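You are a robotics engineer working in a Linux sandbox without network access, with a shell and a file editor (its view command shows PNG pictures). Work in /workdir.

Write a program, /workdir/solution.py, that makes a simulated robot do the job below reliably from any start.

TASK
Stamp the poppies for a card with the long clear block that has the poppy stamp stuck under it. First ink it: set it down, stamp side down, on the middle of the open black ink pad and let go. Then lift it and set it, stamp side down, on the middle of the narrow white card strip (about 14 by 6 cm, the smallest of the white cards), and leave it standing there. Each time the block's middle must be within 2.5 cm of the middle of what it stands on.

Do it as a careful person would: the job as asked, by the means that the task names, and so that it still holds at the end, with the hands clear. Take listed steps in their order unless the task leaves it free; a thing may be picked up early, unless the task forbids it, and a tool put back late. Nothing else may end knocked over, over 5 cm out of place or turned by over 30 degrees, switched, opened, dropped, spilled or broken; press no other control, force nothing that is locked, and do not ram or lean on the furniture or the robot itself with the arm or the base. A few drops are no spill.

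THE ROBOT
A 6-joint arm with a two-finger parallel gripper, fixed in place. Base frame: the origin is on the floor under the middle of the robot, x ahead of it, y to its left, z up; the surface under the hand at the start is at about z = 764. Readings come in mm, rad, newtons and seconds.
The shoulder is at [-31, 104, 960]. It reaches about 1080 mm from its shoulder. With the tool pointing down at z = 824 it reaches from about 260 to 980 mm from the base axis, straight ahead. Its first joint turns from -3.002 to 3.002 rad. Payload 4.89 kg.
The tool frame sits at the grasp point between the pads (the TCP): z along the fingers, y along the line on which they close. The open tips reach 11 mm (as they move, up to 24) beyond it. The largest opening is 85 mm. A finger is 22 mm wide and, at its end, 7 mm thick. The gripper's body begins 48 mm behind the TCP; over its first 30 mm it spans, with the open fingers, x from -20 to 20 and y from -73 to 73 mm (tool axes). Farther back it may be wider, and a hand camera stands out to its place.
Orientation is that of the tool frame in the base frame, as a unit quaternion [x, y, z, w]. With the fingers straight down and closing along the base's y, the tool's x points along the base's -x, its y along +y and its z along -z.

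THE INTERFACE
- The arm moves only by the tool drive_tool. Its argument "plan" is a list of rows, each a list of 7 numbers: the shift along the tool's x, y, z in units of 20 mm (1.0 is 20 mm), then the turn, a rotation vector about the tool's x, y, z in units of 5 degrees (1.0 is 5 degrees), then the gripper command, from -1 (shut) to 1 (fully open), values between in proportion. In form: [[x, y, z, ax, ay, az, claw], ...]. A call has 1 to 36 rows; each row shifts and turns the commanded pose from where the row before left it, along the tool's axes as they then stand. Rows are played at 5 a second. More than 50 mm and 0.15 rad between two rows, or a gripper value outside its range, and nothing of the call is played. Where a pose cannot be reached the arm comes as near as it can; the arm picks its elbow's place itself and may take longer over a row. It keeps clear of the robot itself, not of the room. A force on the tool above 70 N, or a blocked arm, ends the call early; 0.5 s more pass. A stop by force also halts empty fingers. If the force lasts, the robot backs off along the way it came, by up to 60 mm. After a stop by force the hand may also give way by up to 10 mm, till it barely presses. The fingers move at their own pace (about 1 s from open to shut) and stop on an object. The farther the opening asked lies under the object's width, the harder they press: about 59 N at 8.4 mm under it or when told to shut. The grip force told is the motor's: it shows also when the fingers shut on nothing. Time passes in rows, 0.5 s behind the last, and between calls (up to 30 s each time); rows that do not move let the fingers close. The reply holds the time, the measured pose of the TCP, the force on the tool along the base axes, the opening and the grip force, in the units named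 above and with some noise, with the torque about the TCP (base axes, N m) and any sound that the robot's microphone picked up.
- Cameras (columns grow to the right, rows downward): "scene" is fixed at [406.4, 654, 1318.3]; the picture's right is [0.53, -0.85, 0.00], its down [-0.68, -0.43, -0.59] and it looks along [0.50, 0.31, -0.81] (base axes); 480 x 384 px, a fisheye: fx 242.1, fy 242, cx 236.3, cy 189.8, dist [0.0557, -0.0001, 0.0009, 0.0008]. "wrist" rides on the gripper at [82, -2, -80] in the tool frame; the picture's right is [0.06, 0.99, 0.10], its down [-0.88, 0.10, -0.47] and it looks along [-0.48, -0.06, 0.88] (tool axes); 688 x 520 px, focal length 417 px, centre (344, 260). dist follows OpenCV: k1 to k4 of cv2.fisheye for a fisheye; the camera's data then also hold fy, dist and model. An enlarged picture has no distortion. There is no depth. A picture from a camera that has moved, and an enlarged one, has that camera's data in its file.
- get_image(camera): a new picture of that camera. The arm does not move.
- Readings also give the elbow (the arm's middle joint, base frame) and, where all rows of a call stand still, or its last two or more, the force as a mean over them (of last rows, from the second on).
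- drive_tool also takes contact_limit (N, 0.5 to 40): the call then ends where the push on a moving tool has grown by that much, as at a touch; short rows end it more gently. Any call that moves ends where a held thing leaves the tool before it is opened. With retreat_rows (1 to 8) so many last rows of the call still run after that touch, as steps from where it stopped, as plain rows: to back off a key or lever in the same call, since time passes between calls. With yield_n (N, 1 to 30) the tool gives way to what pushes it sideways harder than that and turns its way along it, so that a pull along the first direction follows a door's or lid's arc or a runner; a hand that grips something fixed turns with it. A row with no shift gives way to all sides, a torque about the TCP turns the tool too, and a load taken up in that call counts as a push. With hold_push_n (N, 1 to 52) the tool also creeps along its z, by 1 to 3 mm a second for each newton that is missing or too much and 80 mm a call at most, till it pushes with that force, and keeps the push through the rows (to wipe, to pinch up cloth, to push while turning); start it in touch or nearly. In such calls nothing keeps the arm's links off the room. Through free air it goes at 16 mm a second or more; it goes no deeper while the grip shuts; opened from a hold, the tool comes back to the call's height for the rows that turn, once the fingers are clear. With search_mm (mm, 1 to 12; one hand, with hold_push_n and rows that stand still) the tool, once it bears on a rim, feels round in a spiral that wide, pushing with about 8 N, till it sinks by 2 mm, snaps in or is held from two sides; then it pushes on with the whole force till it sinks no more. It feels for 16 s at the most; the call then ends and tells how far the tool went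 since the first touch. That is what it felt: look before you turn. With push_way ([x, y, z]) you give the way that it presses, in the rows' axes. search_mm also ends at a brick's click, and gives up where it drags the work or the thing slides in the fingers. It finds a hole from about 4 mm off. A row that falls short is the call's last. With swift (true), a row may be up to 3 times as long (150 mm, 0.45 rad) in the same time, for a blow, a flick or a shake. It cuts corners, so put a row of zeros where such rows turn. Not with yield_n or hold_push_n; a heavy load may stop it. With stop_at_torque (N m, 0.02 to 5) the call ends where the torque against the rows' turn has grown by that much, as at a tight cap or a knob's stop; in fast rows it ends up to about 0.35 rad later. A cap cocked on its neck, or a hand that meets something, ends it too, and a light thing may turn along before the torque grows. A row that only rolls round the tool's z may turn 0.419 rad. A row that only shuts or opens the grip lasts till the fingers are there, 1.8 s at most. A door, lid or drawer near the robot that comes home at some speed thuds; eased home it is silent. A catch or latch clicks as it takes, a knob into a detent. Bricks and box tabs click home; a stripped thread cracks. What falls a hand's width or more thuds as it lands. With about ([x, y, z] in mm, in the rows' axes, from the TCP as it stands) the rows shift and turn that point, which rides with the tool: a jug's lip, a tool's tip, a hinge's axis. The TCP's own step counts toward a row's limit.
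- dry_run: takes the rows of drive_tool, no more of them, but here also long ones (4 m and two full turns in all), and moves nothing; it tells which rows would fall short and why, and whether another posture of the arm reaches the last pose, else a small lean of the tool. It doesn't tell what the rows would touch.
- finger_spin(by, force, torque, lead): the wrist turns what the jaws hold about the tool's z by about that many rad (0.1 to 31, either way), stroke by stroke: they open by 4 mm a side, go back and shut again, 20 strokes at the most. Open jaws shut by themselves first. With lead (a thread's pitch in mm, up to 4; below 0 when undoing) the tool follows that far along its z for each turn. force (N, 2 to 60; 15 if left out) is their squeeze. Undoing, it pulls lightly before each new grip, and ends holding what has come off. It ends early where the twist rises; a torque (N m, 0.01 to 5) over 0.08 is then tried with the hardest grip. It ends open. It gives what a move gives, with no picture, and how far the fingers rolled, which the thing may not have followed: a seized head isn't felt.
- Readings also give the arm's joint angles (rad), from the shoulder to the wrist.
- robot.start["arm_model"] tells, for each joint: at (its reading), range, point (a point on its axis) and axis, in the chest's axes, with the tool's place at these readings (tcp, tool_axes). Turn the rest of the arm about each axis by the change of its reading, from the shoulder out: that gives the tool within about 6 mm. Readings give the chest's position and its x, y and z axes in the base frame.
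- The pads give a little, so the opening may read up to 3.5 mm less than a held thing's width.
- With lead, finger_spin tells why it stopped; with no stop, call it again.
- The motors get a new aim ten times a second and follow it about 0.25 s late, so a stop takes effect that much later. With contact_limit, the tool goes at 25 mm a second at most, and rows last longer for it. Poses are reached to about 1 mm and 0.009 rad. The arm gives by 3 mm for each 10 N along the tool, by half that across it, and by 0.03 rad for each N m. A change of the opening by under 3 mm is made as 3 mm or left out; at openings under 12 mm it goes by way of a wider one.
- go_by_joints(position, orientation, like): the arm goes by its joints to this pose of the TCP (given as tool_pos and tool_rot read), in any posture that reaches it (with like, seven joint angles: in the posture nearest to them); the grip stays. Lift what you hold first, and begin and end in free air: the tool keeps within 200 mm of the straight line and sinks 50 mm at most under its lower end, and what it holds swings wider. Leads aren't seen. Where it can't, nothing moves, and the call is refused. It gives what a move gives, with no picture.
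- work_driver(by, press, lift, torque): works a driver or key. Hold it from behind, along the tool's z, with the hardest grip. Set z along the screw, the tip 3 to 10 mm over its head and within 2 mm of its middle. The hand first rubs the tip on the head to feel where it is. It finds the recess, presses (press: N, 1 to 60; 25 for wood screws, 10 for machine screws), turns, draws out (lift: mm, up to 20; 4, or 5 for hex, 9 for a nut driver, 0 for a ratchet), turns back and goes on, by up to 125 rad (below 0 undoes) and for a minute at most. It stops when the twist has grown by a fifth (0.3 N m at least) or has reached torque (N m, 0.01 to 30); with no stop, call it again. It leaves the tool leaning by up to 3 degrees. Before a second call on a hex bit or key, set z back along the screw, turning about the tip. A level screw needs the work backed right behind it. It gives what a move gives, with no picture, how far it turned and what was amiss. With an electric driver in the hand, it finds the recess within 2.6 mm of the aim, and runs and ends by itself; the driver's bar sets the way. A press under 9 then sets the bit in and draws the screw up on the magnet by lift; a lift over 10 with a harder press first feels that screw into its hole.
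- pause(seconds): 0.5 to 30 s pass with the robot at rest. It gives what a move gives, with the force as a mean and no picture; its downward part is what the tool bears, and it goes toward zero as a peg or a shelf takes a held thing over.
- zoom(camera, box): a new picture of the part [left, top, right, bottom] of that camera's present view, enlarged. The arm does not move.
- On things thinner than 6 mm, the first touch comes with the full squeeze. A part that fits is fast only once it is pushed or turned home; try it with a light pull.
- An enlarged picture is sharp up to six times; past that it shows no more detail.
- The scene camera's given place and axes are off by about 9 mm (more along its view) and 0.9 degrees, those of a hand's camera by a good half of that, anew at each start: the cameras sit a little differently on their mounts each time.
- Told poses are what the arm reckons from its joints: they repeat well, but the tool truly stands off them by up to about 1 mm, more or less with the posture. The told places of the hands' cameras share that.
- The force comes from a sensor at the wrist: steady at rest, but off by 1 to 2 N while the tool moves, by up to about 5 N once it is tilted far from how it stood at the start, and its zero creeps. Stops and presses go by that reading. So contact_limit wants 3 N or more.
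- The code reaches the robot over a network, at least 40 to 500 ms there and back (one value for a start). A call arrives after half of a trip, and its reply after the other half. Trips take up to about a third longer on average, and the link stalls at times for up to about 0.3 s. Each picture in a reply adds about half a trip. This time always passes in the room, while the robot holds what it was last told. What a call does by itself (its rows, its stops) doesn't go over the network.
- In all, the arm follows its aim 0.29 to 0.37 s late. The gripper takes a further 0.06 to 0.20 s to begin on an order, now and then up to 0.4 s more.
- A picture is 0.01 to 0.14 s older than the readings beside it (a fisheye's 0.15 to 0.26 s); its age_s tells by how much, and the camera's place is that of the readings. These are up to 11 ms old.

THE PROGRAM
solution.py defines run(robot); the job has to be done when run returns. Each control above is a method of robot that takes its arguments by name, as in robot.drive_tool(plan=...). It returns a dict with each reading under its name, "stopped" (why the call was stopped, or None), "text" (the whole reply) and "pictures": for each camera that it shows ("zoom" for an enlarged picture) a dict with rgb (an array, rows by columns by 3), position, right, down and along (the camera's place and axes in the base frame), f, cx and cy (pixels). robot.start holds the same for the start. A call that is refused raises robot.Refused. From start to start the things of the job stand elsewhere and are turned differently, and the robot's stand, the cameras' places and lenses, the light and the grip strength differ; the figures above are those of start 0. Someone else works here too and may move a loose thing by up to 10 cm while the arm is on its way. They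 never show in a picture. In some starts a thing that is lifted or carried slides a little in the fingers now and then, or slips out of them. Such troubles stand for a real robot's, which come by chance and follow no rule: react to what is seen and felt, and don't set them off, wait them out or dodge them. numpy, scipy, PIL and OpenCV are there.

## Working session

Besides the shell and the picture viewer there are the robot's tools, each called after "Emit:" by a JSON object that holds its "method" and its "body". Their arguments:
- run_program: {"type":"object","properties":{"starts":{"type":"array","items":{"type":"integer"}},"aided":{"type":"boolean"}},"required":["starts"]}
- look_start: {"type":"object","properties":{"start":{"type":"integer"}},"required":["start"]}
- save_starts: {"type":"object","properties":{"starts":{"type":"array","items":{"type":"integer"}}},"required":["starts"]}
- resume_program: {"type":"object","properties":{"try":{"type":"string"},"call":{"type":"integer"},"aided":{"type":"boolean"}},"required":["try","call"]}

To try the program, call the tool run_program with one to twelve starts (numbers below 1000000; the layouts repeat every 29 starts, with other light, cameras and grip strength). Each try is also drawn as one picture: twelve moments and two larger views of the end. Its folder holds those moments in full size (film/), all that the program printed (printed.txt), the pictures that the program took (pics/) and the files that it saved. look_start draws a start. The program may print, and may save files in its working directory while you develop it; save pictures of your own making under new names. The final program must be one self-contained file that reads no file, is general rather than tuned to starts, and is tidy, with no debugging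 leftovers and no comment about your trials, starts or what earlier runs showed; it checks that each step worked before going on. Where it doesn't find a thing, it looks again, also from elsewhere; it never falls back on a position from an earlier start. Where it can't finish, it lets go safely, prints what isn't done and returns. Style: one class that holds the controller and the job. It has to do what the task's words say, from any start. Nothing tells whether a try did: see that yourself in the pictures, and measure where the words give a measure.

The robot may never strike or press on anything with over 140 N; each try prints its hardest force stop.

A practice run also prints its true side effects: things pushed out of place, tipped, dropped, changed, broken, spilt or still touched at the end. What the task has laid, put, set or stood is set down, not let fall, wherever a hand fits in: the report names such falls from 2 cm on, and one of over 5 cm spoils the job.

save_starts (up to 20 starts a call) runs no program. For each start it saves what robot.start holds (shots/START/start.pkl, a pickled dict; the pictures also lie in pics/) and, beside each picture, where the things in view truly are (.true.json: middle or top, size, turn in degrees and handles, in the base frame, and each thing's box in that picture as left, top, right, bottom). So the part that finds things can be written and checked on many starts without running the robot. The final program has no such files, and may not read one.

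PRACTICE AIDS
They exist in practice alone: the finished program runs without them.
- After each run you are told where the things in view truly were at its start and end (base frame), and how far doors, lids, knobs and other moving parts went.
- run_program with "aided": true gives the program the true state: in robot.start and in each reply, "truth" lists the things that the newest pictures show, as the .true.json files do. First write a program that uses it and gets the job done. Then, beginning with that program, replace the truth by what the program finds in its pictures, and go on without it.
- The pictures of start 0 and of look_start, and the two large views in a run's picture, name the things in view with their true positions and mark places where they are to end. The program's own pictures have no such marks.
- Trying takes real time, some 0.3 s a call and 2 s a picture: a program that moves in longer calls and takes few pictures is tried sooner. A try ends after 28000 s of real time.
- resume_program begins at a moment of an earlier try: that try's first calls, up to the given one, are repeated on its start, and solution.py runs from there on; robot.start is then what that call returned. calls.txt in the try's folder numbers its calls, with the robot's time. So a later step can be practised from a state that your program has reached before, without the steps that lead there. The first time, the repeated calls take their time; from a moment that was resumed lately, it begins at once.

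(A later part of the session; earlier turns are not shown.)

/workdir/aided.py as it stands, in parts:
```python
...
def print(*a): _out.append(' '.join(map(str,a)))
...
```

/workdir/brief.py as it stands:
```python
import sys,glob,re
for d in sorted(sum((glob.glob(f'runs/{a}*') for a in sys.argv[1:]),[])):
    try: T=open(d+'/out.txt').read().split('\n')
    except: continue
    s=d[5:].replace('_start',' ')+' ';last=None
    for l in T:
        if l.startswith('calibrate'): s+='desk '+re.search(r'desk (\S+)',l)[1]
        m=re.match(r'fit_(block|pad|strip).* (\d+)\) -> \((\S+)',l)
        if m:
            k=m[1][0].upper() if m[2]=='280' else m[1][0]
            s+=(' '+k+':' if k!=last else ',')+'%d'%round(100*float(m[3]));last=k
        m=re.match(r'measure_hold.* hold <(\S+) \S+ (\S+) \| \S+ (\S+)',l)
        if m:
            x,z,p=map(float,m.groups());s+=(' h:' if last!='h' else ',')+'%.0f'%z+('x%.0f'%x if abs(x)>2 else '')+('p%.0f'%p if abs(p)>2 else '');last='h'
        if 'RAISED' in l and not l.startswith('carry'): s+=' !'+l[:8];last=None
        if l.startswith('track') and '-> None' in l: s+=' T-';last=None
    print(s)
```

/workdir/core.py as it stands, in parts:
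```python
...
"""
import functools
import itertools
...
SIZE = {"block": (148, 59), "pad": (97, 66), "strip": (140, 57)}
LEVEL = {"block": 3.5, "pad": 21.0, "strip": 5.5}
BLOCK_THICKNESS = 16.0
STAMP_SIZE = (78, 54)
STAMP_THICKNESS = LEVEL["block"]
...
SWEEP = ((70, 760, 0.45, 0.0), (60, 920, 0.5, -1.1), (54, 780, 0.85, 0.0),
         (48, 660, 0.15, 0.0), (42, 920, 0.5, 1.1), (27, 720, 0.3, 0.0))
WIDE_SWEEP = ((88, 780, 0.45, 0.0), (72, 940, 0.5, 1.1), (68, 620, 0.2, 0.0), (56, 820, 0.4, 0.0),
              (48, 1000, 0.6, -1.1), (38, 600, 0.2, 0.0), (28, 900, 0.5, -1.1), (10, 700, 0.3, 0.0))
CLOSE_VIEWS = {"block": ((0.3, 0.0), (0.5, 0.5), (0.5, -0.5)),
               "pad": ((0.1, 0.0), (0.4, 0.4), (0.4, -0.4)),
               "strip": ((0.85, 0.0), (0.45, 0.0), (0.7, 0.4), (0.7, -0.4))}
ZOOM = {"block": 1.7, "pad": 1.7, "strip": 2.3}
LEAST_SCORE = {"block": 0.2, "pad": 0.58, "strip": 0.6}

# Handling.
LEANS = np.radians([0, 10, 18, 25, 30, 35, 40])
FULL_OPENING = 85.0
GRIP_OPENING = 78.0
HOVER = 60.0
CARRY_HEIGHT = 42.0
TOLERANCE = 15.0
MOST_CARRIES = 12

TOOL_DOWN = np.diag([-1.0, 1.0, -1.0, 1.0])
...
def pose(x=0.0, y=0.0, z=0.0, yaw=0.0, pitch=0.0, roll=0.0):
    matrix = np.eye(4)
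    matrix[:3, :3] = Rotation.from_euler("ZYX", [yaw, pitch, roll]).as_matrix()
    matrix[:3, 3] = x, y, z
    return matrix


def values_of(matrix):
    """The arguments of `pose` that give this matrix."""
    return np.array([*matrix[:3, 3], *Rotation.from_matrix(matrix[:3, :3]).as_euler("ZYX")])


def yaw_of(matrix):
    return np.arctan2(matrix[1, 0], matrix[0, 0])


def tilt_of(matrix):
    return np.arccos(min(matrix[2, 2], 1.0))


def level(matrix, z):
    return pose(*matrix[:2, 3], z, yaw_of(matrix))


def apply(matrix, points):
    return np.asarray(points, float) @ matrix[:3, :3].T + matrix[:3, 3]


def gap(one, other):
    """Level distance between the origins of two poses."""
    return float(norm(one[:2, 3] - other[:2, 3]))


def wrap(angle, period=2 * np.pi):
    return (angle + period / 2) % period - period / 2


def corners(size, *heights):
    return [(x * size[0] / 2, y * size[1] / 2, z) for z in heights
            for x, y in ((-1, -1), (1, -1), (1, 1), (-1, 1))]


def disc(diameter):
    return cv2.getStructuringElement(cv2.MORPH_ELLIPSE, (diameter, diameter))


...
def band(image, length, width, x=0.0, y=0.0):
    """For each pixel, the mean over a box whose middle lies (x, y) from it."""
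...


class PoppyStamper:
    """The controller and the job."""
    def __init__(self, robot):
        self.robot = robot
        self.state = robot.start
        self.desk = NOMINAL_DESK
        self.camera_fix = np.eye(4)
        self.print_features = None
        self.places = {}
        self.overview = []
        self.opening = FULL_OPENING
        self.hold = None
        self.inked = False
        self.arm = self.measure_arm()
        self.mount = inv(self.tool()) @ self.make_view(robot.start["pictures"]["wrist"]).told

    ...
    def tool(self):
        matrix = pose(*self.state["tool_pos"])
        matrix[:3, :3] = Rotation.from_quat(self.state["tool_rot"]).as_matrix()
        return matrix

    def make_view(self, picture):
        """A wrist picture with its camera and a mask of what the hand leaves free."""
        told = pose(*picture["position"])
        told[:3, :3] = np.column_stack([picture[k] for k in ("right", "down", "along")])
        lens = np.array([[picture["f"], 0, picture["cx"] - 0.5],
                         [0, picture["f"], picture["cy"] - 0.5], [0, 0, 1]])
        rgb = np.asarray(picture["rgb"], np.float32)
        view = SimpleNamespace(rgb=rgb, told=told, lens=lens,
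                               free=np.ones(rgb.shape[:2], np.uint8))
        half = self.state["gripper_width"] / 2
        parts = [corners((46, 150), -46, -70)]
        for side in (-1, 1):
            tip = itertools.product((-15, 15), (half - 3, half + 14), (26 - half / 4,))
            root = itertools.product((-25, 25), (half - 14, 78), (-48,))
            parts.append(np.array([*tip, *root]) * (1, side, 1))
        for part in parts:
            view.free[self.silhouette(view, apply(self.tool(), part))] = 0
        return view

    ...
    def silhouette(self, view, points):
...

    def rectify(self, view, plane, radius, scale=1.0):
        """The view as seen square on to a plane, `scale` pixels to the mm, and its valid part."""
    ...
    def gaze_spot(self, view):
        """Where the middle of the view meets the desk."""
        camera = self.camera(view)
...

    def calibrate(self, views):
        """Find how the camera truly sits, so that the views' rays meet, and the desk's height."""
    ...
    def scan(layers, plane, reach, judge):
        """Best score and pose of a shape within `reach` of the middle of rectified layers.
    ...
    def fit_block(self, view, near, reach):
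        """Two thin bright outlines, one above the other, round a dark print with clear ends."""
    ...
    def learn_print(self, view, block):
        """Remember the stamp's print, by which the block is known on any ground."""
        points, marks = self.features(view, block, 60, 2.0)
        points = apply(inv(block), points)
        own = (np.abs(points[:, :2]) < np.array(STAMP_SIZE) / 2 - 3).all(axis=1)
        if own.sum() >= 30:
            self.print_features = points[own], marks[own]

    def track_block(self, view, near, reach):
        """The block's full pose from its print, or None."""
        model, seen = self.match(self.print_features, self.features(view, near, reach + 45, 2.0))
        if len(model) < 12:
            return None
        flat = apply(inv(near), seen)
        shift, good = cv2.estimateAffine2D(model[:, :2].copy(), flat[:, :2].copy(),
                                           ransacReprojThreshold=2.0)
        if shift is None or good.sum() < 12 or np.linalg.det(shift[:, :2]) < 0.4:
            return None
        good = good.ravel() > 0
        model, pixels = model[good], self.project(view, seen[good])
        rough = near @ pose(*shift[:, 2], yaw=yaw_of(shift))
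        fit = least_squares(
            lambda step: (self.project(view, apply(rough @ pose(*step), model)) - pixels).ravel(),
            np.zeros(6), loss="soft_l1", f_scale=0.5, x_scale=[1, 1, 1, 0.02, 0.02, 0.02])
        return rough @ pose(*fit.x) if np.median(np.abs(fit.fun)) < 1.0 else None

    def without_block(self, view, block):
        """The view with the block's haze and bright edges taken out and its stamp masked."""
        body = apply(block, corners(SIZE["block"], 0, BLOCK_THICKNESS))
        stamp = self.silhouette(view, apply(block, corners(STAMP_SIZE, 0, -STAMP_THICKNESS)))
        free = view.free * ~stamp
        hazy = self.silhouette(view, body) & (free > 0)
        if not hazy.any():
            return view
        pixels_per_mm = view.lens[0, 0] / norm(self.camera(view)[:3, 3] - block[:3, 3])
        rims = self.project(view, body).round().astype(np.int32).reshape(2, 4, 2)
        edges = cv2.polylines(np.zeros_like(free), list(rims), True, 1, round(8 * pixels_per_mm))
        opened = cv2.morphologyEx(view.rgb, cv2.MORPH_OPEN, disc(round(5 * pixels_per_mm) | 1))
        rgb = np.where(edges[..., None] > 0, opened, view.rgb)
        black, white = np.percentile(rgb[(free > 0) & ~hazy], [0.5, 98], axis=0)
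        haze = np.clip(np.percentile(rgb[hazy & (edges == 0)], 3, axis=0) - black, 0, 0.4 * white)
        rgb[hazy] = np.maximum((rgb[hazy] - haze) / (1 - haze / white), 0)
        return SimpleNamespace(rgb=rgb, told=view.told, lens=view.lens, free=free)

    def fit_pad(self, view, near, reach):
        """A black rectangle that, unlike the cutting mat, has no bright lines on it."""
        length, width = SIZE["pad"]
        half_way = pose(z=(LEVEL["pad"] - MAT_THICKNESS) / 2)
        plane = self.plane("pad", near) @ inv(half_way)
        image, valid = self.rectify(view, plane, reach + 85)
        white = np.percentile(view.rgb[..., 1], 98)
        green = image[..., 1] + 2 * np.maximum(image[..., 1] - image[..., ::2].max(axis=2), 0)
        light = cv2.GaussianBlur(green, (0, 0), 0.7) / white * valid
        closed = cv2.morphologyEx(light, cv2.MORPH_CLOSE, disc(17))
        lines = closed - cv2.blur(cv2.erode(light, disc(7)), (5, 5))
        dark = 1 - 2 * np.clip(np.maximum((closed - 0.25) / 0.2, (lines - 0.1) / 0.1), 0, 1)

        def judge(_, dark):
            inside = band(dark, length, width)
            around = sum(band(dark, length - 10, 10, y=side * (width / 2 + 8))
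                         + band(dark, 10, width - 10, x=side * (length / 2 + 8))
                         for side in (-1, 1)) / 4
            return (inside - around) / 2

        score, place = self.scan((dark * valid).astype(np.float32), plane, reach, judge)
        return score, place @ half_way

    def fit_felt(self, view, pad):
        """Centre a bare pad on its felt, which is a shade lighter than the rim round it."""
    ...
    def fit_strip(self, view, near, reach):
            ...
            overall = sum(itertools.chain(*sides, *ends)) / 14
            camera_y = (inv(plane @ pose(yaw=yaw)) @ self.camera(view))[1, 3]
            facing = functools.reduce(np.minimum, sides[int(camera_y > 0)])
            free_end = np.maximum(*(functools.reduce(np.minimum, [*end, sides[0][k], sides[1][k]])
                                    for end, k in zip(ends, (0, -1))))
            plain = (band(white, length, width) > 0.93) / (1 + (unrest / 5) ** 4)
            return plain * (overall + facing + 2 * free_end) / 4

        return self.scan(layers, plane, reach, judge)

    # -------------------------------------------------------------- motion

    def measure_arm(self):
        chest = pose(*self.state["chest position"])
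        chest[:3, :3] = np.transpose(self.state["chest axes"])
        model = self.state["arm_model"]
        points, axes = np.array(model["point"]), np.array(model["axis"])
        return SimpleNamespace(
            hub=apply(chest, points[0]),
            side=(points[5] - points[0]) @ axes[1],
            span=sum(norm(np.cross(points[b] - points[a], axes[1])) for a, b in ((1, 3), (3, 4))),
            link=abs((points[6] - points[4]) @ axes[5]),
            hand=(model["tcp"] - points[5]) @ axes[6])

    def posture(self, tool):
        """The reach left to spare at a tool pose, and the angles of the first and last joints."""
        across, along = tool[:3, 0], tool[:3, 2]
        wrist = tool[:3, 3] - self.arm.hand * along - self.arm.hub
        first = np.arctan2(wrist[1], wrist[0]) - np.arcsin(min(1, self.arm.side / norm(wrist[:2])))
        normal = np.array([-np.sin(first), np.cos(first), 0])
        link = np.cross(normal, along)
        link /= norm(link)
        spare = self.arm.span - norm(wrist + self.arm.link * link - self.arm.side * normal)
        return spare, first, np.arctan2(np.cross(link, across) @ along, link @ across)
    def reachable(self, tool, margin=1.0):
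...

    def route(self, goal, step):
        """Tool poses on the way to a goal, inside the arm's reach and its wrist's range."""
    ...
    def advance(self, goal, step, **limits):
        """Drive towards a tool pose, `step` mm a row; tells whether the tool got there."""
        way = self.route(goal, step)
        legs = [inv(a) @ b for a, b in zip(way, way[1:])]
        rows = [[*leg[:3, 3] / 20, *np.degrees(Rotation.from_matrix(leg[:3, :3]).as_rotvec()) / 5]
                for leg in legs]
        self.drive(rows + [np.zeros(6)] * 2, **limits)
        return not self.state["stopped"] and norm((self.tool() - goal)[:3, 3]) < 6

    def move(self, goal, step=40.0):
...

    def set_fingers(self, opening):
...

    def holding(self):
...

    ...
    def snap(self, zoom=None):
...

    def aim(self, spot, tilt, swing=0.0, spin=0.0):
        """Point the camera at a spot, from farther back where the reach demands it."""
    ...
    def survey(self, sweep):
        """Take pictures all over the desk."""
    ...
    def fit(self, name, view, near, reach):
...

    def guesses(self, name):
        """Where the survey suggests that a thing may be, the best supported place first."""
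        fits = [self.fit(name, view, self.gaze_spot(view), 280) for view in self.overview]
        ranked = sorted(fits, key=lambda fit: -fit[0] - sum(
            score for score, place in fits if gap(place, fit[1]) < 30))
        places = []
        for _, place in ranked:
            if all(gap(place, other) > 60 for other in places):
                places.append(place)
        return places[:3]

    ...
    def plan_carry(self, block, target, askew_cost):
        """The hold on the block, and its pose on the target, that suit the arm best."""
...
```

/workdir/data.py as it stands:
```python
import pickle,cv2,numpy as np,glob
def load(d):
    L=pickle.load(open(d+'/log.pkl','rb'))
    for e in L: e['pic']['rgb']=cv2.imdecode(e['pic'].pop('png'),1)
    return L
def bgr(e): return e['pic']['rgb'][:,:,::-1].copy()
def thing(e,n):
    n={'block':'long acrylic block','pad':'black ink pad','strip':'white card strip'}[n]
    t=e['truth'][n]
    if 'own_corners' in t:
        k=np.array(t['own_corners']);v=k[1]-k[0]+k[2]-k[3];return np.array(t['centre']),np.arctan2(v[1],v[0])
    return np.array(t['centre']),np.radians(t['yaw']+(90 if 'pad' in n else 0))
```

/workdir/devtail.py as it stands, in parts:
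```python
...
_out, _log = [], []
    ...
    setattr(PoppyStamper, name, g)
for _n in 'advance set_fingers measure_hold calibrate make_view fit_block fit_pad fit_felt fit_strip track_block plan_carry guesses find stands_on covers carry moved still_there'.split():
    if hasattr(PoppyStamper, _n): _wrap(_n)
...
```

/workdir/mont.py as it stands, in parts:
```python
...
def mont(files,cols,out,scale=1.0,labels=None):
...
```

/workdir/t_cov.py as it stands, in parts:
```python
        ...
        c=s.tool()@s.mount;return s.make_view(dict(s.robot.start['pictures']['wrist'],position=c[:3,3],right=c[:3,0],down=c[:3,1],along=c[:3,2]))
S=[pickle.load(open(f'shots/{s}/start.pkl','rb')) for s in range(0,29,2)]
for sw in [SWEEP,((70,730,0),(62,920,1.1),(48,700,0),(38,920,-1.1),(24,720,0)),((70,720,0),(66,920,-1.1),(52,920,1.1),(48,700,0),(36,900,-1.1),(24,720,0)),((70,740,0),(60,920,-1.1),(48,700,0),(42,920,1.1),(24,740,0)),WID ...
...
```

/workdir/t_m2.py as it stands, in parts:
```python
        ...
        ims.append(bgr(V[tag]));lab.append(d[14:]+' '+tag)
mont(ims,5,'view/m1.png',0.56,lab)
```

```bash
cd /workdir && cat > show.sh <<'E'
grep -v '^view\|^fit_\|^find\|^carry' runs/$1/out.txt | sed -e 's/advance(<[^>]*>/adv(/' -e 's/track_block(\(v[0-9]*\) <[^>]*>/track(\1/' -e 's/ \[[0-9.]*s\]$//' -e 's/; the comm.*//' -e 's/plan_carry(.*) ->/plan/' | grep -v 'adv( 40.00) -> True' | cut -c1-150
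E
sh show.sh 009_start7 | head -52; for d in runs/009*; do echo $d $(grep -m1 'track_block.* 140' $d/out.txt | sed 's/.*-> //' | cut -c1-14) $(grep -m1 measure_hold $d/out.txt | sed 's/.*block//'| cut -c1-20); done
```

```text
calibrate((v1 v2 v3 v4 v5 v6)) -> True desk 750.9 fix <-1.8 -1.2 1.2 | 0.0 0.2 0.2>
guesses(strip) -> (<447.4 711.3 756.4 | 45.0 0.0 0.0> <433.6 650.6 756.4 | 6.0 0.0 0.0> <732.8 550.3 756.4 | 94.5 0.0 0.0>)
guesses(strip) -> (<447.0 710.4 756.4 | 45.0 0.0 0.0> <349.3 793.7 756.4 | 52.5 0.0 0.0> <747.5 536.4 756.4 | 139.0 0.0 0.0>)
guesses(pad) -> (<334.7 573.4 771.9 | 153.0 0.0 0.0> <850.9 876.1 771.9 | 79.5 0.0 0.0> <811.9 -151.6 771.9 | 0.0 0.0 0.0>)
guesses(block) -> (<555.9 405.7 754.4 | 145.5 0.0 0.0> <176.4 931.4 754.4 | 11.0 0.0 0.0> <564.0 753.1 754.4 | 49.0 0.0 0.0>)
track(v35 140) -> <556.8 405.1 754.4 | 145.5 -0.0 -0.0>
covers(pad) -> False
plan (<0.0 0.0 20.9 | 180.0 0.0 0.0> <336.8 575.6 775.4 | 148.5 0.0 0.0>)
track(v37 110) -> <556.9 405.9 755.0 | 145.5 -0.2 -0.0>
set_fingers(78.00) -> None at <556.7 405.3 835.1 | -34.4 0.4 0.0> F[-0.1, 0.5, 0.4] w78.4 g0.0 t224.3 
adv( 15) -> True at <557.4 405.6 806.5 | -34.4 -0.1 -0.1> F[0.0, 0.6, 0.3] w78.4 g0.0 t225.9 
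adv( 5) -> True at <556.3 405.8 775.3 | -34.4 -0.1 -0.1> F[-0.2, 0.6, 0.9] w78.4 g0.0 t228.6 
set_fingers(0) -> None at <556.5 406.0 775.5 | -34.4 -0.1 -0.1> F[-0.4, 0.7, 0.5] w59.1 g26.6 t231.0 
track(v38 40) -> <557.0 405.6 754.6 | 145.5 -0.1 0.1>
measure_hold() -> None hold <0.7 0.0 20.9 | -180.0 -0.2 0.0> block <557.0 405.6 754.6 | 145.6 -0.1 0.1>
adv( 8) -> False at <557.0 406.5 814.0 | -34.4 -0.3 -0.0> F[-0.4, 0.2, -0.2] w42.0 g1.6 t233.2 stopped in row 7: the held thing left the tool
set_fingers(78.00) -> None at <557.0 406.5 814.1 | -34.4 -0.3 -0.0> F[-0.4, -0.1, 0.0] w78.1 g0.1 t235.5 
adv( 15) -> True at <557.0 406.4 873.8 | -34.4 -0.3 -0.0> F[-0.3, 0.3, -0.1] w78.1 g0.1 t237.7 
track(v39 140) -> <556.2 405.0 754.3 | 145.5 -0.3 -0.1>
covers(pad) -> False
plan (<0.0 0.0 20.9 | 180.0 0.0 0.0> <337.0 575.3 775.4 | 148.5 0.0 0.0>)
track(v41 110) -> <556.4 405.3 754.9 | 145.5 -0.2 -0.1>
set_fingers(78.00) -> None at <556.4 405.0 835.0 | -34.6 0.1 0.1> F[0.1, 0.8, 0.3] w78.1 g0.0 t249.8 
adv( 15) -> True at <555.7 405.9 805.5 | -34.4 0.4 0.0> F[-0.2, 0.5, 0.5] w78.1 g0.1 t251.7 
adv( 5) -> True at <556.5 405.0 776.3 | -34.4 -0.2 -0.2> F[-0.3, 0.1, 0.7] w78.1 g0.1 t254.2 
set_fingers(0) -> None at <556.9 404.6 776.5 | -34.4 -0.1 -0.1> F[-0.5, 1.7, 1.3] w58.8 g26.5 t256.2 
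track(v42 40) -> <556.6 404.7 754.7 | 145.4 -0.2 0.1>
measure_hold() -> None hold <-0.2 0.0 21.8 | -180.0 -0.3 0.0> block <556.6 404.7 754.7 | 145.6 -0.2 0.1>
adv( 8) -> True at <556.7 404.7 814.7 | -34.4 -0.1 -0.1> F[-0.4, 0.1, -1.9] w58.8 g26.6 t258.7 
track(v43 40) -> <556.5 404.9 792.8 | 145.5 -0.2 0.0>
measure_hold() -> None hold <-0.2 0.0 21.9 | -180.0 -0.4 0.0> block <556.5 404.8 792.8 | 145.6 -0.2 0.1>
adv( 8) -> True at <556.7 404.8 815.1 | -34.4 -0.1 -0.1> F[-0.5, 0.2, -1.7] w58.8 g26.7 t260.4 
adv( 22) -> False at <336.8 575.5 815.8 | -31.6 -0.6 0.3> F[-0.1, 1.2, 1.8] w0.0 g16.9 t264.3 stopped in row 14: the held thing left the tool
set_fingers(78.00) -> None at <337.2 575.4 815.0 | -31.6 -0.5 0.4> F[-0.1, 0.1, 0.1] w78.4 g0.0 t266.7 
adv( 15) -> True at <337.2 575.1 875.2 | -31.6 -0.5 0.4> F[0.1, 0.3, -0.2] w78.4 g0.0 t268.9 
track(v44 140) -> <364.4 569.2 770.5 | 144.3 -13.3 0.5>
covers(pad) -> True
plan (<20.0 0.0 20.9 | 180.0 0.0 0.0> <556.8 405.1 754.4 | 145.5 0.0 0.0>)
track(v45 110) -> <364.6 569.3 771.3 | 144.4 -13.7 0.2>
set_fingers(78.00) -> None at <352.8 576.5 854.7 | -35.5 13.1 -0.6> F[-0.6, -0.1, 0.9] w78.4 g0.0 t278.8 
adv( 15) -> True at <352.6 577.5 826.8 | -35.9 13.7 -0.3> F[-0.4, 0.0, 0.5] w78.4 g0.0 t280.8 
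adv( 5) -> True at <352.7 578.7 796.4 | -35.9 13.7 -0.3> F[0.3, 0.0, 0.2] w78.4 g0.0 t283.4 
set_fingers(0) -> None at <352.8 578.8 796.6 | -35.6 13.9 -0.2> F[-0.3, 0.0, 0.6] w59.1 g26.7 t285.4 
track(v46 40) -> <365.0 569.8 770.8 | 144.3 -13.6 -0.2>
measure_hold() -> None hold <20.8 0.0 21.5 | -180.0 0.3 0.0> block <365.1 569.9 770.8 | 144.4 -13.6 0.2>
adv( 8) -> True at <352.8 578.6 818.5 | -35.6 13.9 -0.2> F[-0.7, 0.0, -1.6] w59.1 g27.2 t287.5 
track(v47 40) -> <365.0 569.8 792.9 | 144.3 -13.7 -0.1>
measure_hold() -> None hold <20.7 0.0 21.3 | -180.0 0.2 0.0> block <365.0 569.8 792.9 | 144.4 -13.7 0.2>
adv( 8) -> True at <348.8 582.3 814.5 | -35.5 0.3 0.1> F[-0.2, 0.4, -1.0] w59.1 g27.0 t289.6 
adv( 22) -> True at <539.5 416.9 815.0 | -34.4 -0.1 -0.2> F[-0.3, 0.6, -1.5] w58.8 g26.9 t293.2 
track(v48 40) -> <556.1 405.1 792.4 | 145.6 -2.0 -0.0>
measure_hold() -> None hold <21.1 0.0 21.9 | -180.0 -2.1 0.0> block <556.2 405.3 792.4 | 145.6 -2.0 0.2>
runs/009_start10 <706.4 379.1 7 view 14 carry/pick/m
runs/009_start11 <748.5 266.2 7 view 17 carry/pick/m
runs/009_start12 <748.6 245.7 7 view 14 carry/pick/m
runs/009_start13 <743.8 326.5 7 view 14 carry/pick/m
runs/009_start14 <698.5 403.3 7 view 14 carry/pick/m
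runs/009_start15 <573.3 395.9 7 view 14 carry/pick/m
runs/009_start17 <732.2 254.1 7 view 14 carry/pick/m
runs/009_start18 <669.0 321.3 7 view 14 carry/pick/m
runs/009_start19 <830.0 280.5 7 view 14 carry/pick/m
runs/009_start20 <659.5 419.0 7 view 18 carry/pick/m
runs/009_start7 <556.8 405.1 7 view 38 carry/pick/m
runs/009_start9 <709.7 379.3 7 view 14 carry/pick/m
```

```bash
cd /workdir && cat > t_m3.py <<'E'
import sys
from data import *
from mont import mont
L=load('runs/'+sys.argv[1]);ks=[int(k) for k in sys.argv[2].split(',')]
mont([bgr(L[k]) for k in ks],4,'view/m1.png',float(sys.argv[3]) if len(sys.argv)>3 else 0.65,[f"{k} {L[k]['tag'].replace('/snap/make_view','')[-28:]}" for k in ks])
E
grep '^view' runs/009_start7/out.txt | sed 's/\/snap\/make_view//' | tr '\n' ';' | sed 's/view //g' | cut -c1-2500; python t_m3.py 009_start7 1,2,3,4,31,32,42,43,44,45,46,47
```

```text
0 __init__;1 survey/snap;2 survey/snap;3 survey/snap;4 survey/snap;5 survey/snap;6 survey/snap;7 find/inspect_target/snap;8 find/inspect_target/snap;9 find/inspect_target/snap;10 find/inspect_target/snap;11 find/inspect_target/snap;12 find/inspect_target/snap;13 find/inspect_target/snap;14 find/inspect_target/snap;15 find/inspect_target/snap;16 find/inspect_target/snap;17 find/inspect_target/snap;18 find/inspect_target/snap;19 find/candidates/survey/snap;20 find/candidates/survey/snap;21 find/candidates/survey/snap;22 find/candidates/survey/snap;23 find/candidates/survey/snap;24 find/candidates/survey/snap;25 find/candidates/survey/snap;26 find/candidates/survey/snap;27 find/inspect_target/snap;28 find/inspect_target/snap;29 find/inspect_target/snap;30 find/inspect_target/snap;31 find/inspect_target/snap;32 find/inspect_target/snap;33 find/inspect_target/snap;34 find/inspect_target/snap;35 find/inspect_block/snap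;36 find/inspect_target/snap;37 carry/pick/sight_block/snap;38 carry/pick/measure_hold/snap;39 find/inspect_block/snap;40 find/inspect_target/snap;41 carry/pick/sight_block/snap;42 carry/pick/measure_hold/snap;43 carry/convey/measure_hold/snap;44 find/inspect_block/snap;45 carry/pick/sight_block/snap;46 carry/pick/measure_hold/snap;47 carry/convey/measure_hold/snap;48 carry/convey/measure_hold/snap;49 carry/set_down/measure_hold/snap;50 find/inspect_block/snap;51 find/inspect_target/snap;52 find/inspect_target/snap;53 carry/pick/sight_block/snap;54 carry/pick/measure_hold/snap;55 carry/convey/measure_hold/snap;56 carry/convey/measure_hold/snap;57 carry/set_down/measure_hold/snap;58 find/inspect_block/snap;59 find/inspect_target/snap;60 carry/pick/sight_block/snap;61 carry/pick/measure_hold/snap;62 carry/convey/measure_hold/snap;63 carry/convey/measure_hold/snap;64 carry/set_down/measure_hold/snap;65 find/inspect_block/snap;
```

View /workdir/view/m1.png

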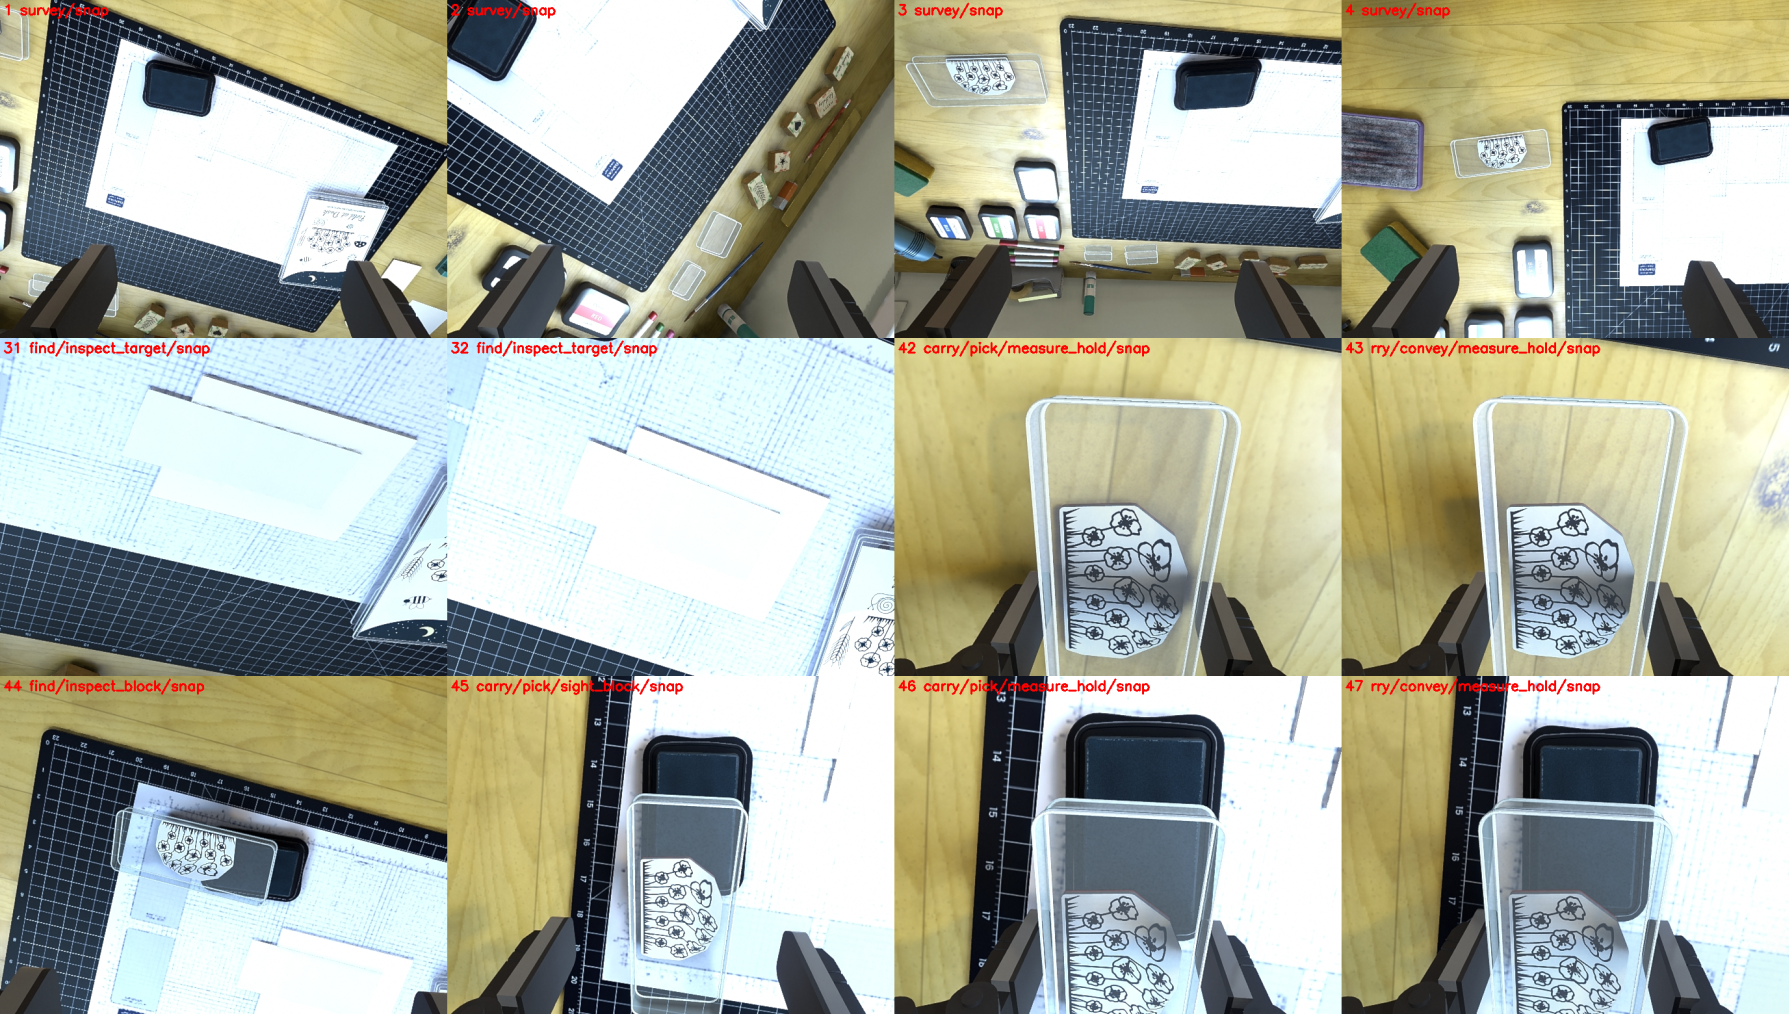

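```bash
cd /workdir && cat > t_lib.py <<'E'
from data import *
import core,sys,time,os,re
from core import *
def mk2(d):
    L=load(d);j=PoppyStamper.__new__(PoppyStamper); j.desk=L[-1]['desk'];j.camera_fix=L[-1]['fix'];j.places={};j.print_features=None
    for e in L: j.state=e['last']; e['view']=j.make_view(e['pic']); e['tool']=j.tool()
    return j,L
E
cat > t_inl.py <<'E'
from t_lib import *
o=cv2.estimateAffine2D;N=[0]
def f(*a,**k):
    r=o(*a,**k);N[0]=0 if r[0] is None else int(r[1].sum());return r
cv2.estimateAffine2D=f
for d in sorted(glob.glob('runs/009*')):
    j,L=mk2(d);k=max(i for i,e in enumerate(L) if 'block' not in e['places']);B=L[k+1]['places']['block'];j.learn_print(L[k]['view'],level(B,j.desk+3.5))
    s=f'{d[14:]} n{len(j.print_features[0])} true'
    for e in L[k+1:]:
        if 'measure_hold' in e['tag']: near=e['tool']@inv(e['hold'])
        elif 'block' in e['tag']: near=e['places']['block']
        else: continue
        N[0]=0;j.track_block(e['view'],near,60);s+=f' {N[0]}'
    s=s[:90]+' case';S=L[-1]['places']['strip'];S=S if np.cos(yaw_of(S))>0 else S@pose(yaw=np.pi)
    for e in L[1:4]+L[7:9]:
        N[0]=0;r=j.track_block(e['view'],S@pose(-200,40,10),100);s+=f' {N[0]}'+('' if r is None else '(z%.0f)'%(r[2,3]-j.desk))
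    print(s)
E
python t_inl.py
```

```text
10 n255 true 139 131 107 112 130 107 120 113 112 88 103 84 case 0 11 0 0 0
11 n311 true 155 121 119 144 133 139 134 143 142 115 115 135 case 5 9 4 8 0
12 n383 true 142 128 121 106 106 120 104 125 110 96 102 125 case 5 15(z50) 0 5 0
13 n513 true 119 122 117 169 121 123 123 103 109 187 110 108 108 92 87 142 case 6 9 0 9 9
14 n362 true 178 133 122 135 143 182 163 150 132 105 119 130 case 8 11 7 7 0
15 n430 true 176 122 127 129 142 158 163 135 121 113 119 148 case 4 0 0 5 5
17 n388 true 125 122 127 106 117 147 118 100 94 98 102 109 case 0 7 6 5 5
18 n334 true 163 157 134 136 154 121 165 154 133 109 118 103 case 8 6 9 7 4
19 n468 true 172 97 222 168 83 89 169 180 94 91 87 84 236 173 91 96 114 107 207 146 99 99  case 0 7 0 5 10
20 n314 true 111 80 72 75 87 161 103 79 81 56 51 163 case 0 5 0 0 0
7 n327 true 146 104 138 145 115 94 100 146 108 98 97 106 159 144 110 99 100 108 123 130 10 case 0 0 0 0 0
9 n410 true 129 131 118 117 124 145 119 118 119 89 94 105 case 8 9 0 6 5
```

```bash
cd /workdir && cp core.py core_v1.py && python - <<'E'
s=open('core.py').read()
def rep(a,b,new):
    global s
    i=s.index(a);k=s.index(b,i) if b else len(s);s=s[:i]+new+s[k:]
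def sub(a,b):
    global s
    assert s.count(a)==1,(a,s.count(a)); s=s.replace(a,b)
rep("    def without_block","    def fit_pad","")
sub("if len(model) < 12:","if len(model) < LEAST_MATCHES:")
sub("good.sum() < 12 or","good.sum() < LEAST_MATCHES or")
sub("if own.sum() >= 30:","if own.sum() >= 3 * LEAST_MATCHES:")
sub('''"strip": 0.6}
''','''"strip": 0.6}
LEAST_MATCHES = 24
''')
sub("GRIP_OPENING = 78.0\n","GRIP_OPENING = 73.0\nFINGER_REACH = 19.4  # beyond the TCP, at the block's width\nFINGER_WIDTH = 22.0\nTIP_DEPTH = 1.0  # below the block's underside\n")
sub('''view = SimpleNamespace(rgb=rgb, told=told, lens=lens,
''','''view = SimpleNamespace(rgb=rgb, told=told, lens=lens, tool=self.tool(),
''')
sub("apply(self.tool(), part)","apply(view.tool, part)")
sub('''        self.overview = []
        self.opening''','''        self.overview = []
        self.close_views = {}
        self.doubted = {}
        self.opening''')
sub('''        return self.scan(layers, plane, reach, judge)

    # ---''','''        return self.scan(layers, plane, reach, judge)

    def changed_area(self, views, place, blocks):
        """How many square mm round a place differ in two like views, the block's own lines apart."""
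        details, compared = [], 1
        for view in views:
            hidden = np.zeros(view.free.shape, bool)
            for block in blocks:
                rims = apply(block, corners(SIZE["block"], 0, BLOCK_THICKNESS)).reshape(2, 4, 3)
                parts = [rims[:, [k - 1, k]].reshape(4, 3) for k in range(4)]
                parts.append(apply(block, corners(STAMP_SIZE, 0, -STAMP_THICKNESS)))
                for part in parts:
                    hidden |= self.silhouette(view, part)
            masked = SimpleNamespace(**{**vars(view), "free": view.free * ~hidden})
            image, valid = self.rectify(masked, place, 150)
            compared = compared * cv2.erode(valid, disc(13))
            details.append(image.mean(axis=2))
        details = [(cv2.GaussianBlur(grey, (0, 0), 0.8) - cv2.GaussianBlur(grey, (0, 0), 2.0))
                   * compared / np.percentile(grey, 90) for grey in details]
        before, after, change = (np.sqrt(np.abs(band(detail ** 2, 7, 7)))
                                 for detail in (*details, details[0] - details[1]))
        self.dbg = (change > 0.6 * np.maximum(before, after) + 0.002), compared
        return int(np.count_nonzero(change > 0.6 * np.maximum(before, after) + 0.002))

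    # ---''')
sub('''        way = self.route(goal, step)
''','''        if not self.reachable(goal, 0.1):
            raise RuntimeError("a goal is out of reach")
        way = self.route(goal, step)
''')
rep("    def guesses",None,'''    def white_middle(self):
        """The middle of the largest white area that the survey shows."""
        middle = pose(*np.mean([self.gaze_spot(view)[:3, 3] for view in self.overview], axis=0))
        votes = 0
        for view in self.overview:
            image, valid = self.rectify(view, middle, 600, 0.2)
            white = image.min(axis=2) > 0.7 * np.percentile(view.rgb.min(axis=2), 98)
            votes = votes + valid * np.where(white, 1, -1)
        white = cv2.morphologyEx(np.uint8(votes > 0), cv2.MORPH_OPEN, disc(11))
        count, _, stats, centres = cv2.connectedComponentsWithStats(white)
        if count < 2:
            return middle
        return middle @ pose(*(centres[1 + stats[1:, cv2.CC_STAT_AREA].argmax()] / 0.2 - 600))

    def guesses(self, name):
        """Where the survey suggests that a thing may be, the likeliest place first."""
        if name == "strip":  # white on white may not show from afar
            yield self.white_middle()
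        fits = [self.fit(name, view, self.gaze_spot(view), 280) for view in self.overview]
        ranked = sorted(fits, reverse=True, key=lambda fit: fit[0] ** 4 + sum(
            score ** 4 for score, place in fits if gap(place, fit[1]) < 30))
        tried = []
        for _, place in ranked:
            if len(tried) < 3 and all(gap(place, other) > 60 for other in tried):
                tried.append(place)
                yield place

    def candidates(self, name):
        if name in self.places:
            yield self.places[name]
            self.survey(SWEEP)
        yield from self.guesses(name)
        self.survey(WIDE_SWEEP)
        yield from self.guesses(name)

    def inspect_block(self, near):
        """The pose of the block if a close view shows it there, or None."""
        for vantage in CLOSE_VIEWS["block"]:
            if not self.aim(near, *vantage):
                continue
            view = self.snap(ZOOM["block"])
            if self.print_features is None:
                score, place = self.fit_block(view, near, 130)
                if score > LEAST_SCORE["block"]:
                    if gap(place, near) < 40:
                        self.learn_print(view, place)
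                    near = place
            if self.print_features is not None:
                block = self.track_block(view, near, 140)
                if block is not None and -6 < block[2, 3] - self.desk < 35:
                    return block
        return None

    def inspect_target(self, name, near):
        """The pose of the pad or the strip on which two close views agree, or None."""
        sightings = [self.places[name]] if name in self.places else []
        for vantage in CLOSE_VIEWS[name]:
            if not self.aim(near, *vantage):
                continue
            view = self.snap(ZOOM[name])
            score, place = self.fit(name, view, near, 130)
            if score < LEAST_SCORE[name]:
                continue
            near = self.fit_felt(view, place) if name == "pad" else place
            if gap(near, self.gaze_spot(view)) < 50 and any(
                    gap(near, other) < 10 for other in sightings):
                self.close_views[name] = view
                return near
            sightings.append(near)
        return None

    def find(self, name):
        """Look closely where a thing was last seen, and then all over the desk."""
        for near in self.candidates(name):
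            place = self.inspect_block(near) if name == "block" else self.inspect_target(name, near)
            if place is not None:
                self.places[name] = place
                return
        raise LookupError(f"the {name} was not found")

    # --------------------------------------------------- handling the block

    def hold_for(self, block, shift, flip, lean):
        """The tool's pose in the block's frame, and by how much desk or pad keep it higher."""
        tips = apply(block, list(itertools.product(shift + np.array([-18, 0, 18]),
                                                   (-44, -30, 30, 44), (-TIP_DEPTH,))))
        on_pad = (np.abs(apply(inv(self.places["pad"]), tips)[:, :2])
                  < np.array(SIZE["pad"]) / 2).all(axis=1)
        raised = max(np.max(self.desk + np.where(on_pad, LEVEL["pad"], 1) - tips[:, 2]), 0)
        height = FINGER_REACH * np.cos(lean) + FINGER_WIDTH / 2 * np.sin(lean) - TIP_DEPTH
        return pose(shift, 0, height + raised, flip, lean) @ TOOL_DOWN, raised

    def workable(self, tool, margin):
        return self.reachable(tool, margin) and self.reachable(pose(z=HOVER) @ tool, margin)

    def plan_goal(self, block, hold, name):
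        """Cost and pose of the best way to stand the block on a place, given the hold on it."""
        wrist = self.posture(block @ hold)[2]
        best = np.inf, None
        for turn in np.radians(range(-180, 180, 10)):
            goal = self.places[name] @ pose(z=STAMP_THICKNESS, yaw=turn)
            cost = ((2 if name == "pad" else 10) * abs(wrap(turn, np.pi)) + 0.03 * abs(wrist)
                    + 0.1 * abs(self.posture(goal @ hold)[2] - wrist))
            if cost < best[0] and self.workable(goal @ hold, 1.0):
                best = cost, goal
        return best

    def plan_hold(self, block, name):
        """The most upright and central hold with which the arm reaches the block and a place."""
        best = np.inf, None
        for shift, lean, flip in itertools.product((0, 20, -20, 40, -40), LEANS, (0, np.pi)):
            hold, raised = self.hold_for(block, shift, flip, lean)
            cost = lean + abs(shift) / 12 + raised / 3
            if raised < 12 and cost < best[0] and self.workable(block @ hold, 0.4):
                cost += self.plan_goal(block, hold, name)[0]
                if cost < best[0]:
                    best = cost, hold
        if best[1] is None:
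            raise RuntimeError("no hold on the block is within reach")
        return best[1]

    def sight_block(self):
        """Find the block anew below the open hand; tells whether it lies as expected."""
        expected = self.places["block"]
        block = self.track_block(self.snap(), expected, 110)
        if block is None:
            raise RuntimeError("the block has been moved")
        self.places["block"] = level(block, block[2, 3]) if tilt_of(block) < 0.05 else block
        return gap(block, expected) < 8 and abs(yaw_of(inv(expected) @ block)) < 0.1

    def measure_hold(self):
        """See how the block sits in the fingers, between which it can only slide and pitch."""
        block = self.track_block(self.snap(), self.held_block(), 40)
        if block is None or not self.holding():
            raise RuntimeError("the block is not in the hand")
        x, _, z, flip, lean, _ = values_of(inv(block) @ self.tool() @ TOOL_DOWN)
        self.hold = pose(x, 0, z, np.pi * round(flip / np.pi), lean) @ TOOL_DOWN

    def held_block(self):
        return self.tool() @ inv(self.hold)

    def pick(self, name):
        """Grip the block across its width; gives the pose it is to have on the named place."""
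        for _ in range(3):
            hold = self.plan_hold(self.places["block"], name)
            self.move(pose(z=HOVER) @ self.places["block"] @ hold)
            if self.sight_block():
                break
        else:
            raise RuntimeError("the block does not lie still")
        block = self.places["block"]
        self.set_fingers(GRIP_OPENING)
        self.move(block @ pose(z=30) @ hold, 15)
        if not self.advance(block @ hold, 5, contact_limit=6):
            raise RuntimeError("the fingers met something on the way down")
        self.set_fingers(0)
        self.hold = hold
        self.measure_hold()
        return self.plan_goal(block, hold, name)[1]

    def convey(self, goal):
        """Carry the block to above a goal, low and slowly, so that a slip does no harm."""
        height = self.desk + CARRY_HEIGHT
        self.move(pose(z=height - self.held_block()[2, 3]) @ self.tool(), 8)
        for place in (self.held_block(), goal):
            self.move(level(place, height) @ self.hold, 8)
            self.measure_hold()
            self.move(level(place, height) @ self.hold, 8)

    def set_down(self, goal):
        """Lower the block until it bears on what lies at the goal."""
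        if self.advance(pose(z=6) @ goal @ self.hold, 4, contact_limit=5):
            self.advance(pose(z=-8) @ goal @ self.hold, 1.2, contact_limit=4)
        touched = bool(self.state["stopped"])
        self.measure_hold()
        block = self.held_block()
        if not touched or abs(block[2, 3] - goal[2, 3]) > 8 or gap(block, goal) > TOLERANCE:
            raise RuntimeError("the block did not come to rest where it should")

    def let_go(self):
        """Open the fingers and draw the hand up clear of the block."""
        self.set_fingers(max(self.opening, GRIP_OPENING))
        if self.hold is not None:
            self.places["block"] = level(self.held_block(), self.desk + LEVEL["pad"] / 2)
        self.hold = None
        if self.tool()[2, 3] < self.desk + CARRY_HEIGHT + HOVER:
            self.move(pose(z=HOVER) @ self.tool(), 15)

    def carry(self, name):
        goal = self.pick(name)
        self.convey(goal)
        self.set_down(goal)
        self.let_go()
        self.find("block")

    def recover(self):
        """Free the hand, setting a block that is still held back where it first lay."""
        if self.holding():
            goal = self.plan_goal(self.held_block(), self.hold, "home")[1]
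            if goal is None:
                raise LookupError("no free place for the block is within reach")
            self.convey(goal)
            self.set_down(goal)
        self.let_go()
        self.find("block")

    def give_up(self):
        """Lower whatever is held until it bears on something, and let go."""
        with contextlib.suppress(RuntimeError, self.robot.Refused):
            if self.holding():
                drop = self.held_block()[2, 3] - self.desk
                self.advance(pose(z=-drop) @ self.tool(), 2, contact_limit=4)
            self.let_go()

    # ------------------------------------------------------------- the job

    def stands_on(self, name, tolerance=TOLERANCE):
        block, target = self.places["block"], self.places[name]
        return (gap(block, target) < tolerance and tilt_of(block) < 0.12
                and abs(block[2, 3] - STAMP_THICKNESS - target[2, 3]) < 9)

    def covers(self, name):
        outlines = [apply(self.places[thing], corners(np.add(SIZE[thing], 15), 0))[:, :2]
                    for thing in ("block", name)]
        return cv2.intersectConvexConvex(*np.float32(outlines))[0] > 0

    def stayed_put(self, name, block_before):
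        """Whether the thing now under the block still lies as it did before the carry.

        A doubt is dropped once a clear view has shown the thing in the same place.
        """
        place, before = self.places[name], self.close_views[name]
        if name in self.doubted and gap(self.doubted[name], place) < 5:
            return True
        self.move(before.tool)
        views = before, self.snap(ZOOM[name])
        if self.changed_area(views, place, (block_before, self.places["block"])) < 400:
            return True
        self.doubted[name] = place
        return False

    def stamp_on(self, name):
        """Stand the block on the middle of the pad or the strip, and check that it is there."""
        self.find(name)
        block_before = self.places["block"]
        self.carry(name)
        if not self.stands_on(name):
            raise RuntimeError(f"the block is not on the middle of the {name}")
        if not self.stayed_put(name, block_before):
            raise RuntimeError(f"the {name} has been moved")

    def attempt(self):
        """Do what is left of the job; a stamp that has been down elsewhere is inked again."""
        if not (self.inked and self.stands_on("pad", 2 * TOLERANCE)):
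            self.inked = False
            if self.covers("pad"):
                self.carry("home")
            self.stamp_on("pad")
            self.inked = True
        self.stamp_on("strip")

    def work(self):
        for sweep in (SWEEP, WIDE_SWEEP):
            self.survey(sweep)
            if self.calibrate(self.overview):
                break
        else:
            raise LookupError("the desk was not found")
        for name in ("strip", "pad", "block"):
            self.find(name)
        self.places["home"] = level(self.places["block"] @ pose(z=-STAMP_THICKNESS), self.desk)
        for number in range(MOST_ATTEMPTS):
            try:
                if number:
                    self.recover()
                self.attempt()
                return
            except (RuntimeError, self.robot.Refused) as setback:
                print(f"Setback: {setback}")
        raise RuntimeError("there were too many setbacks")

    def run(self):
        try:
            self.work()
            print("Done: the stamp was inked and stands on the middle of the strip.")
        except (RuntimeError, LookupError, self.robot.Refused) as reason:
            self.give_up()
            left = "stamping the strip" if self.inked else "inking and stamping the strip"
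            print(f"Not done: {left} ({reason}).")


def run(robot):
    PoppyStamper(robot).run()
''')
s=s.replace("MOST_CARRIES = 12","MOST_ATTEMPTS = 10").replace("import functools","import contextlib\nimport functools")
open('core.py','w').write(s)
E
sed -i 's/plan_carry guesses find stands_on covers carry moved still_there/plan_hold white_middle find stands_on covers carry changed_area/' devtail.py
cat > devhook.py <<'E'

# ---- development: staged disturbances
_carry, _convey = PoppyStamper.carry, PoppyStamper.convey
_done = set()
def _scen(self, kind):
    key = min(SCEN, key=lambda k: norm(np.subtract(k, self.robot.start['tool_pos'])))
    if norm(np.subtract(key, self.robot.start['tool_pos'])) > 2: return None
    for i, s in enumerate(SCEN[key]):
        if i in _done: continue
        if s[0] == kind: _done.add(i); _out.append(f'STAGED {s}'); return s[1:]
        return None
def carry(self, name):
    if name == 'pad' and (s := _scen(self, 'block')):
        self.places['block'] = self.places['block'] @ pose(s[0], s[1], 0, np.radians(s[2]))
    if name == 'pad' and (s := _scen(self, 'pad')):
        P = self.places['pad']; f = min((0, np.pi), key=lambda f: abs(self.posture(P @ pose(yaw=f) @ TOOL_DOWN)[2]))
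        g = lambda x, y, z: P @ pose(x, y, z + 2, f) @ TOOL_DOWN
        self.set_fingers(85); self.move(g(0, 0, 60)); self.move(g(0, 0, 0), 10); self.set_fingers(60); self.move(g(0, 0, 4), 5)
        self.move(g(*s, 4), 6); self.move(g(*s, 0), 3); self.set_fingers(85); self.move(g(*s, 90))
    if name == 'strip' and (s := _scen(self, 'strip')):
        P = self.places['strip']; P = P if P[0, 0] > 0 else P @ pose(yaw=np.pi)
        g = lambda x, y, z: P @ pose(x, y, z + 24, np.pi / 2) @ TOOL_DOWN
        self.set_fingers(30); self.move(g(0, 0, 60)); self.move(g(0, 0, 6), 10); self.advance(g(0, 0, -6), 1, contact_limit=3)
        z = self.tool()[2, 3] - P[2, 3] - 24
        self.advance(g(*s, z), 5); self.move(g(*s, 80), 15); self.set_fingers(73)
    _carry(self, name)
def convey(self, goal):
    if (s := _scen(self, 'drop')):
        P = self.places[s[0]]
        g = min((P @ pose(s[1], s[2], 0, np.radians(s[3]) + f) for f in (0, np.pi)), key=lambda g: abs(self.posture(g @ self.hold)[2]))
        _convey(self, g); self.set_fingers(73); raise RuntimeError('staged drop')
    _convey(self, goal)
PoppyStamper.carry, PoppyStamper.convey = carry, convey
E
cat > build.py <<'E'
import sys,pickle
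sc=eval(sys.argv[1]) if len(sys.argv)>1 else None
t=open('core.py').read()+open('devtail.py').read()
if sc: t+='\nSCEN='+repr({tuple(pickle.load(open(f'shots/{s}/start.pkl','rb'))['tool_pos']):v for s,v in sc.items()})+'\n'+open('devhook.py').read()
open('solution.py','w').write(t)
E
python - <<'E'
s=open('/workdir/brief.py').read()
s=s.replace("    print(s)","        if l.startswith('changed_area'): s+=' CH'+re.search(r'-> (\\d+)',l)[1];last=None\n        if l.startswith('STAGED'): s+=' '+l[7:].replace(' ','');last=None\n    print(s)")
open('/workdir/brief.py','w').write(s)
E
python build.py "{9:[('block',70,60,25),('strip',0,45)],10:[('pad',28,0),('strip',-35,0)],12:[('pad',0,70)],14:[('drop','pad',0,38,0)],17:[('drop','pad',20,-30,40),('strip',30,-25)]}"; python -c "import solution"
```

```text
(no output)
```

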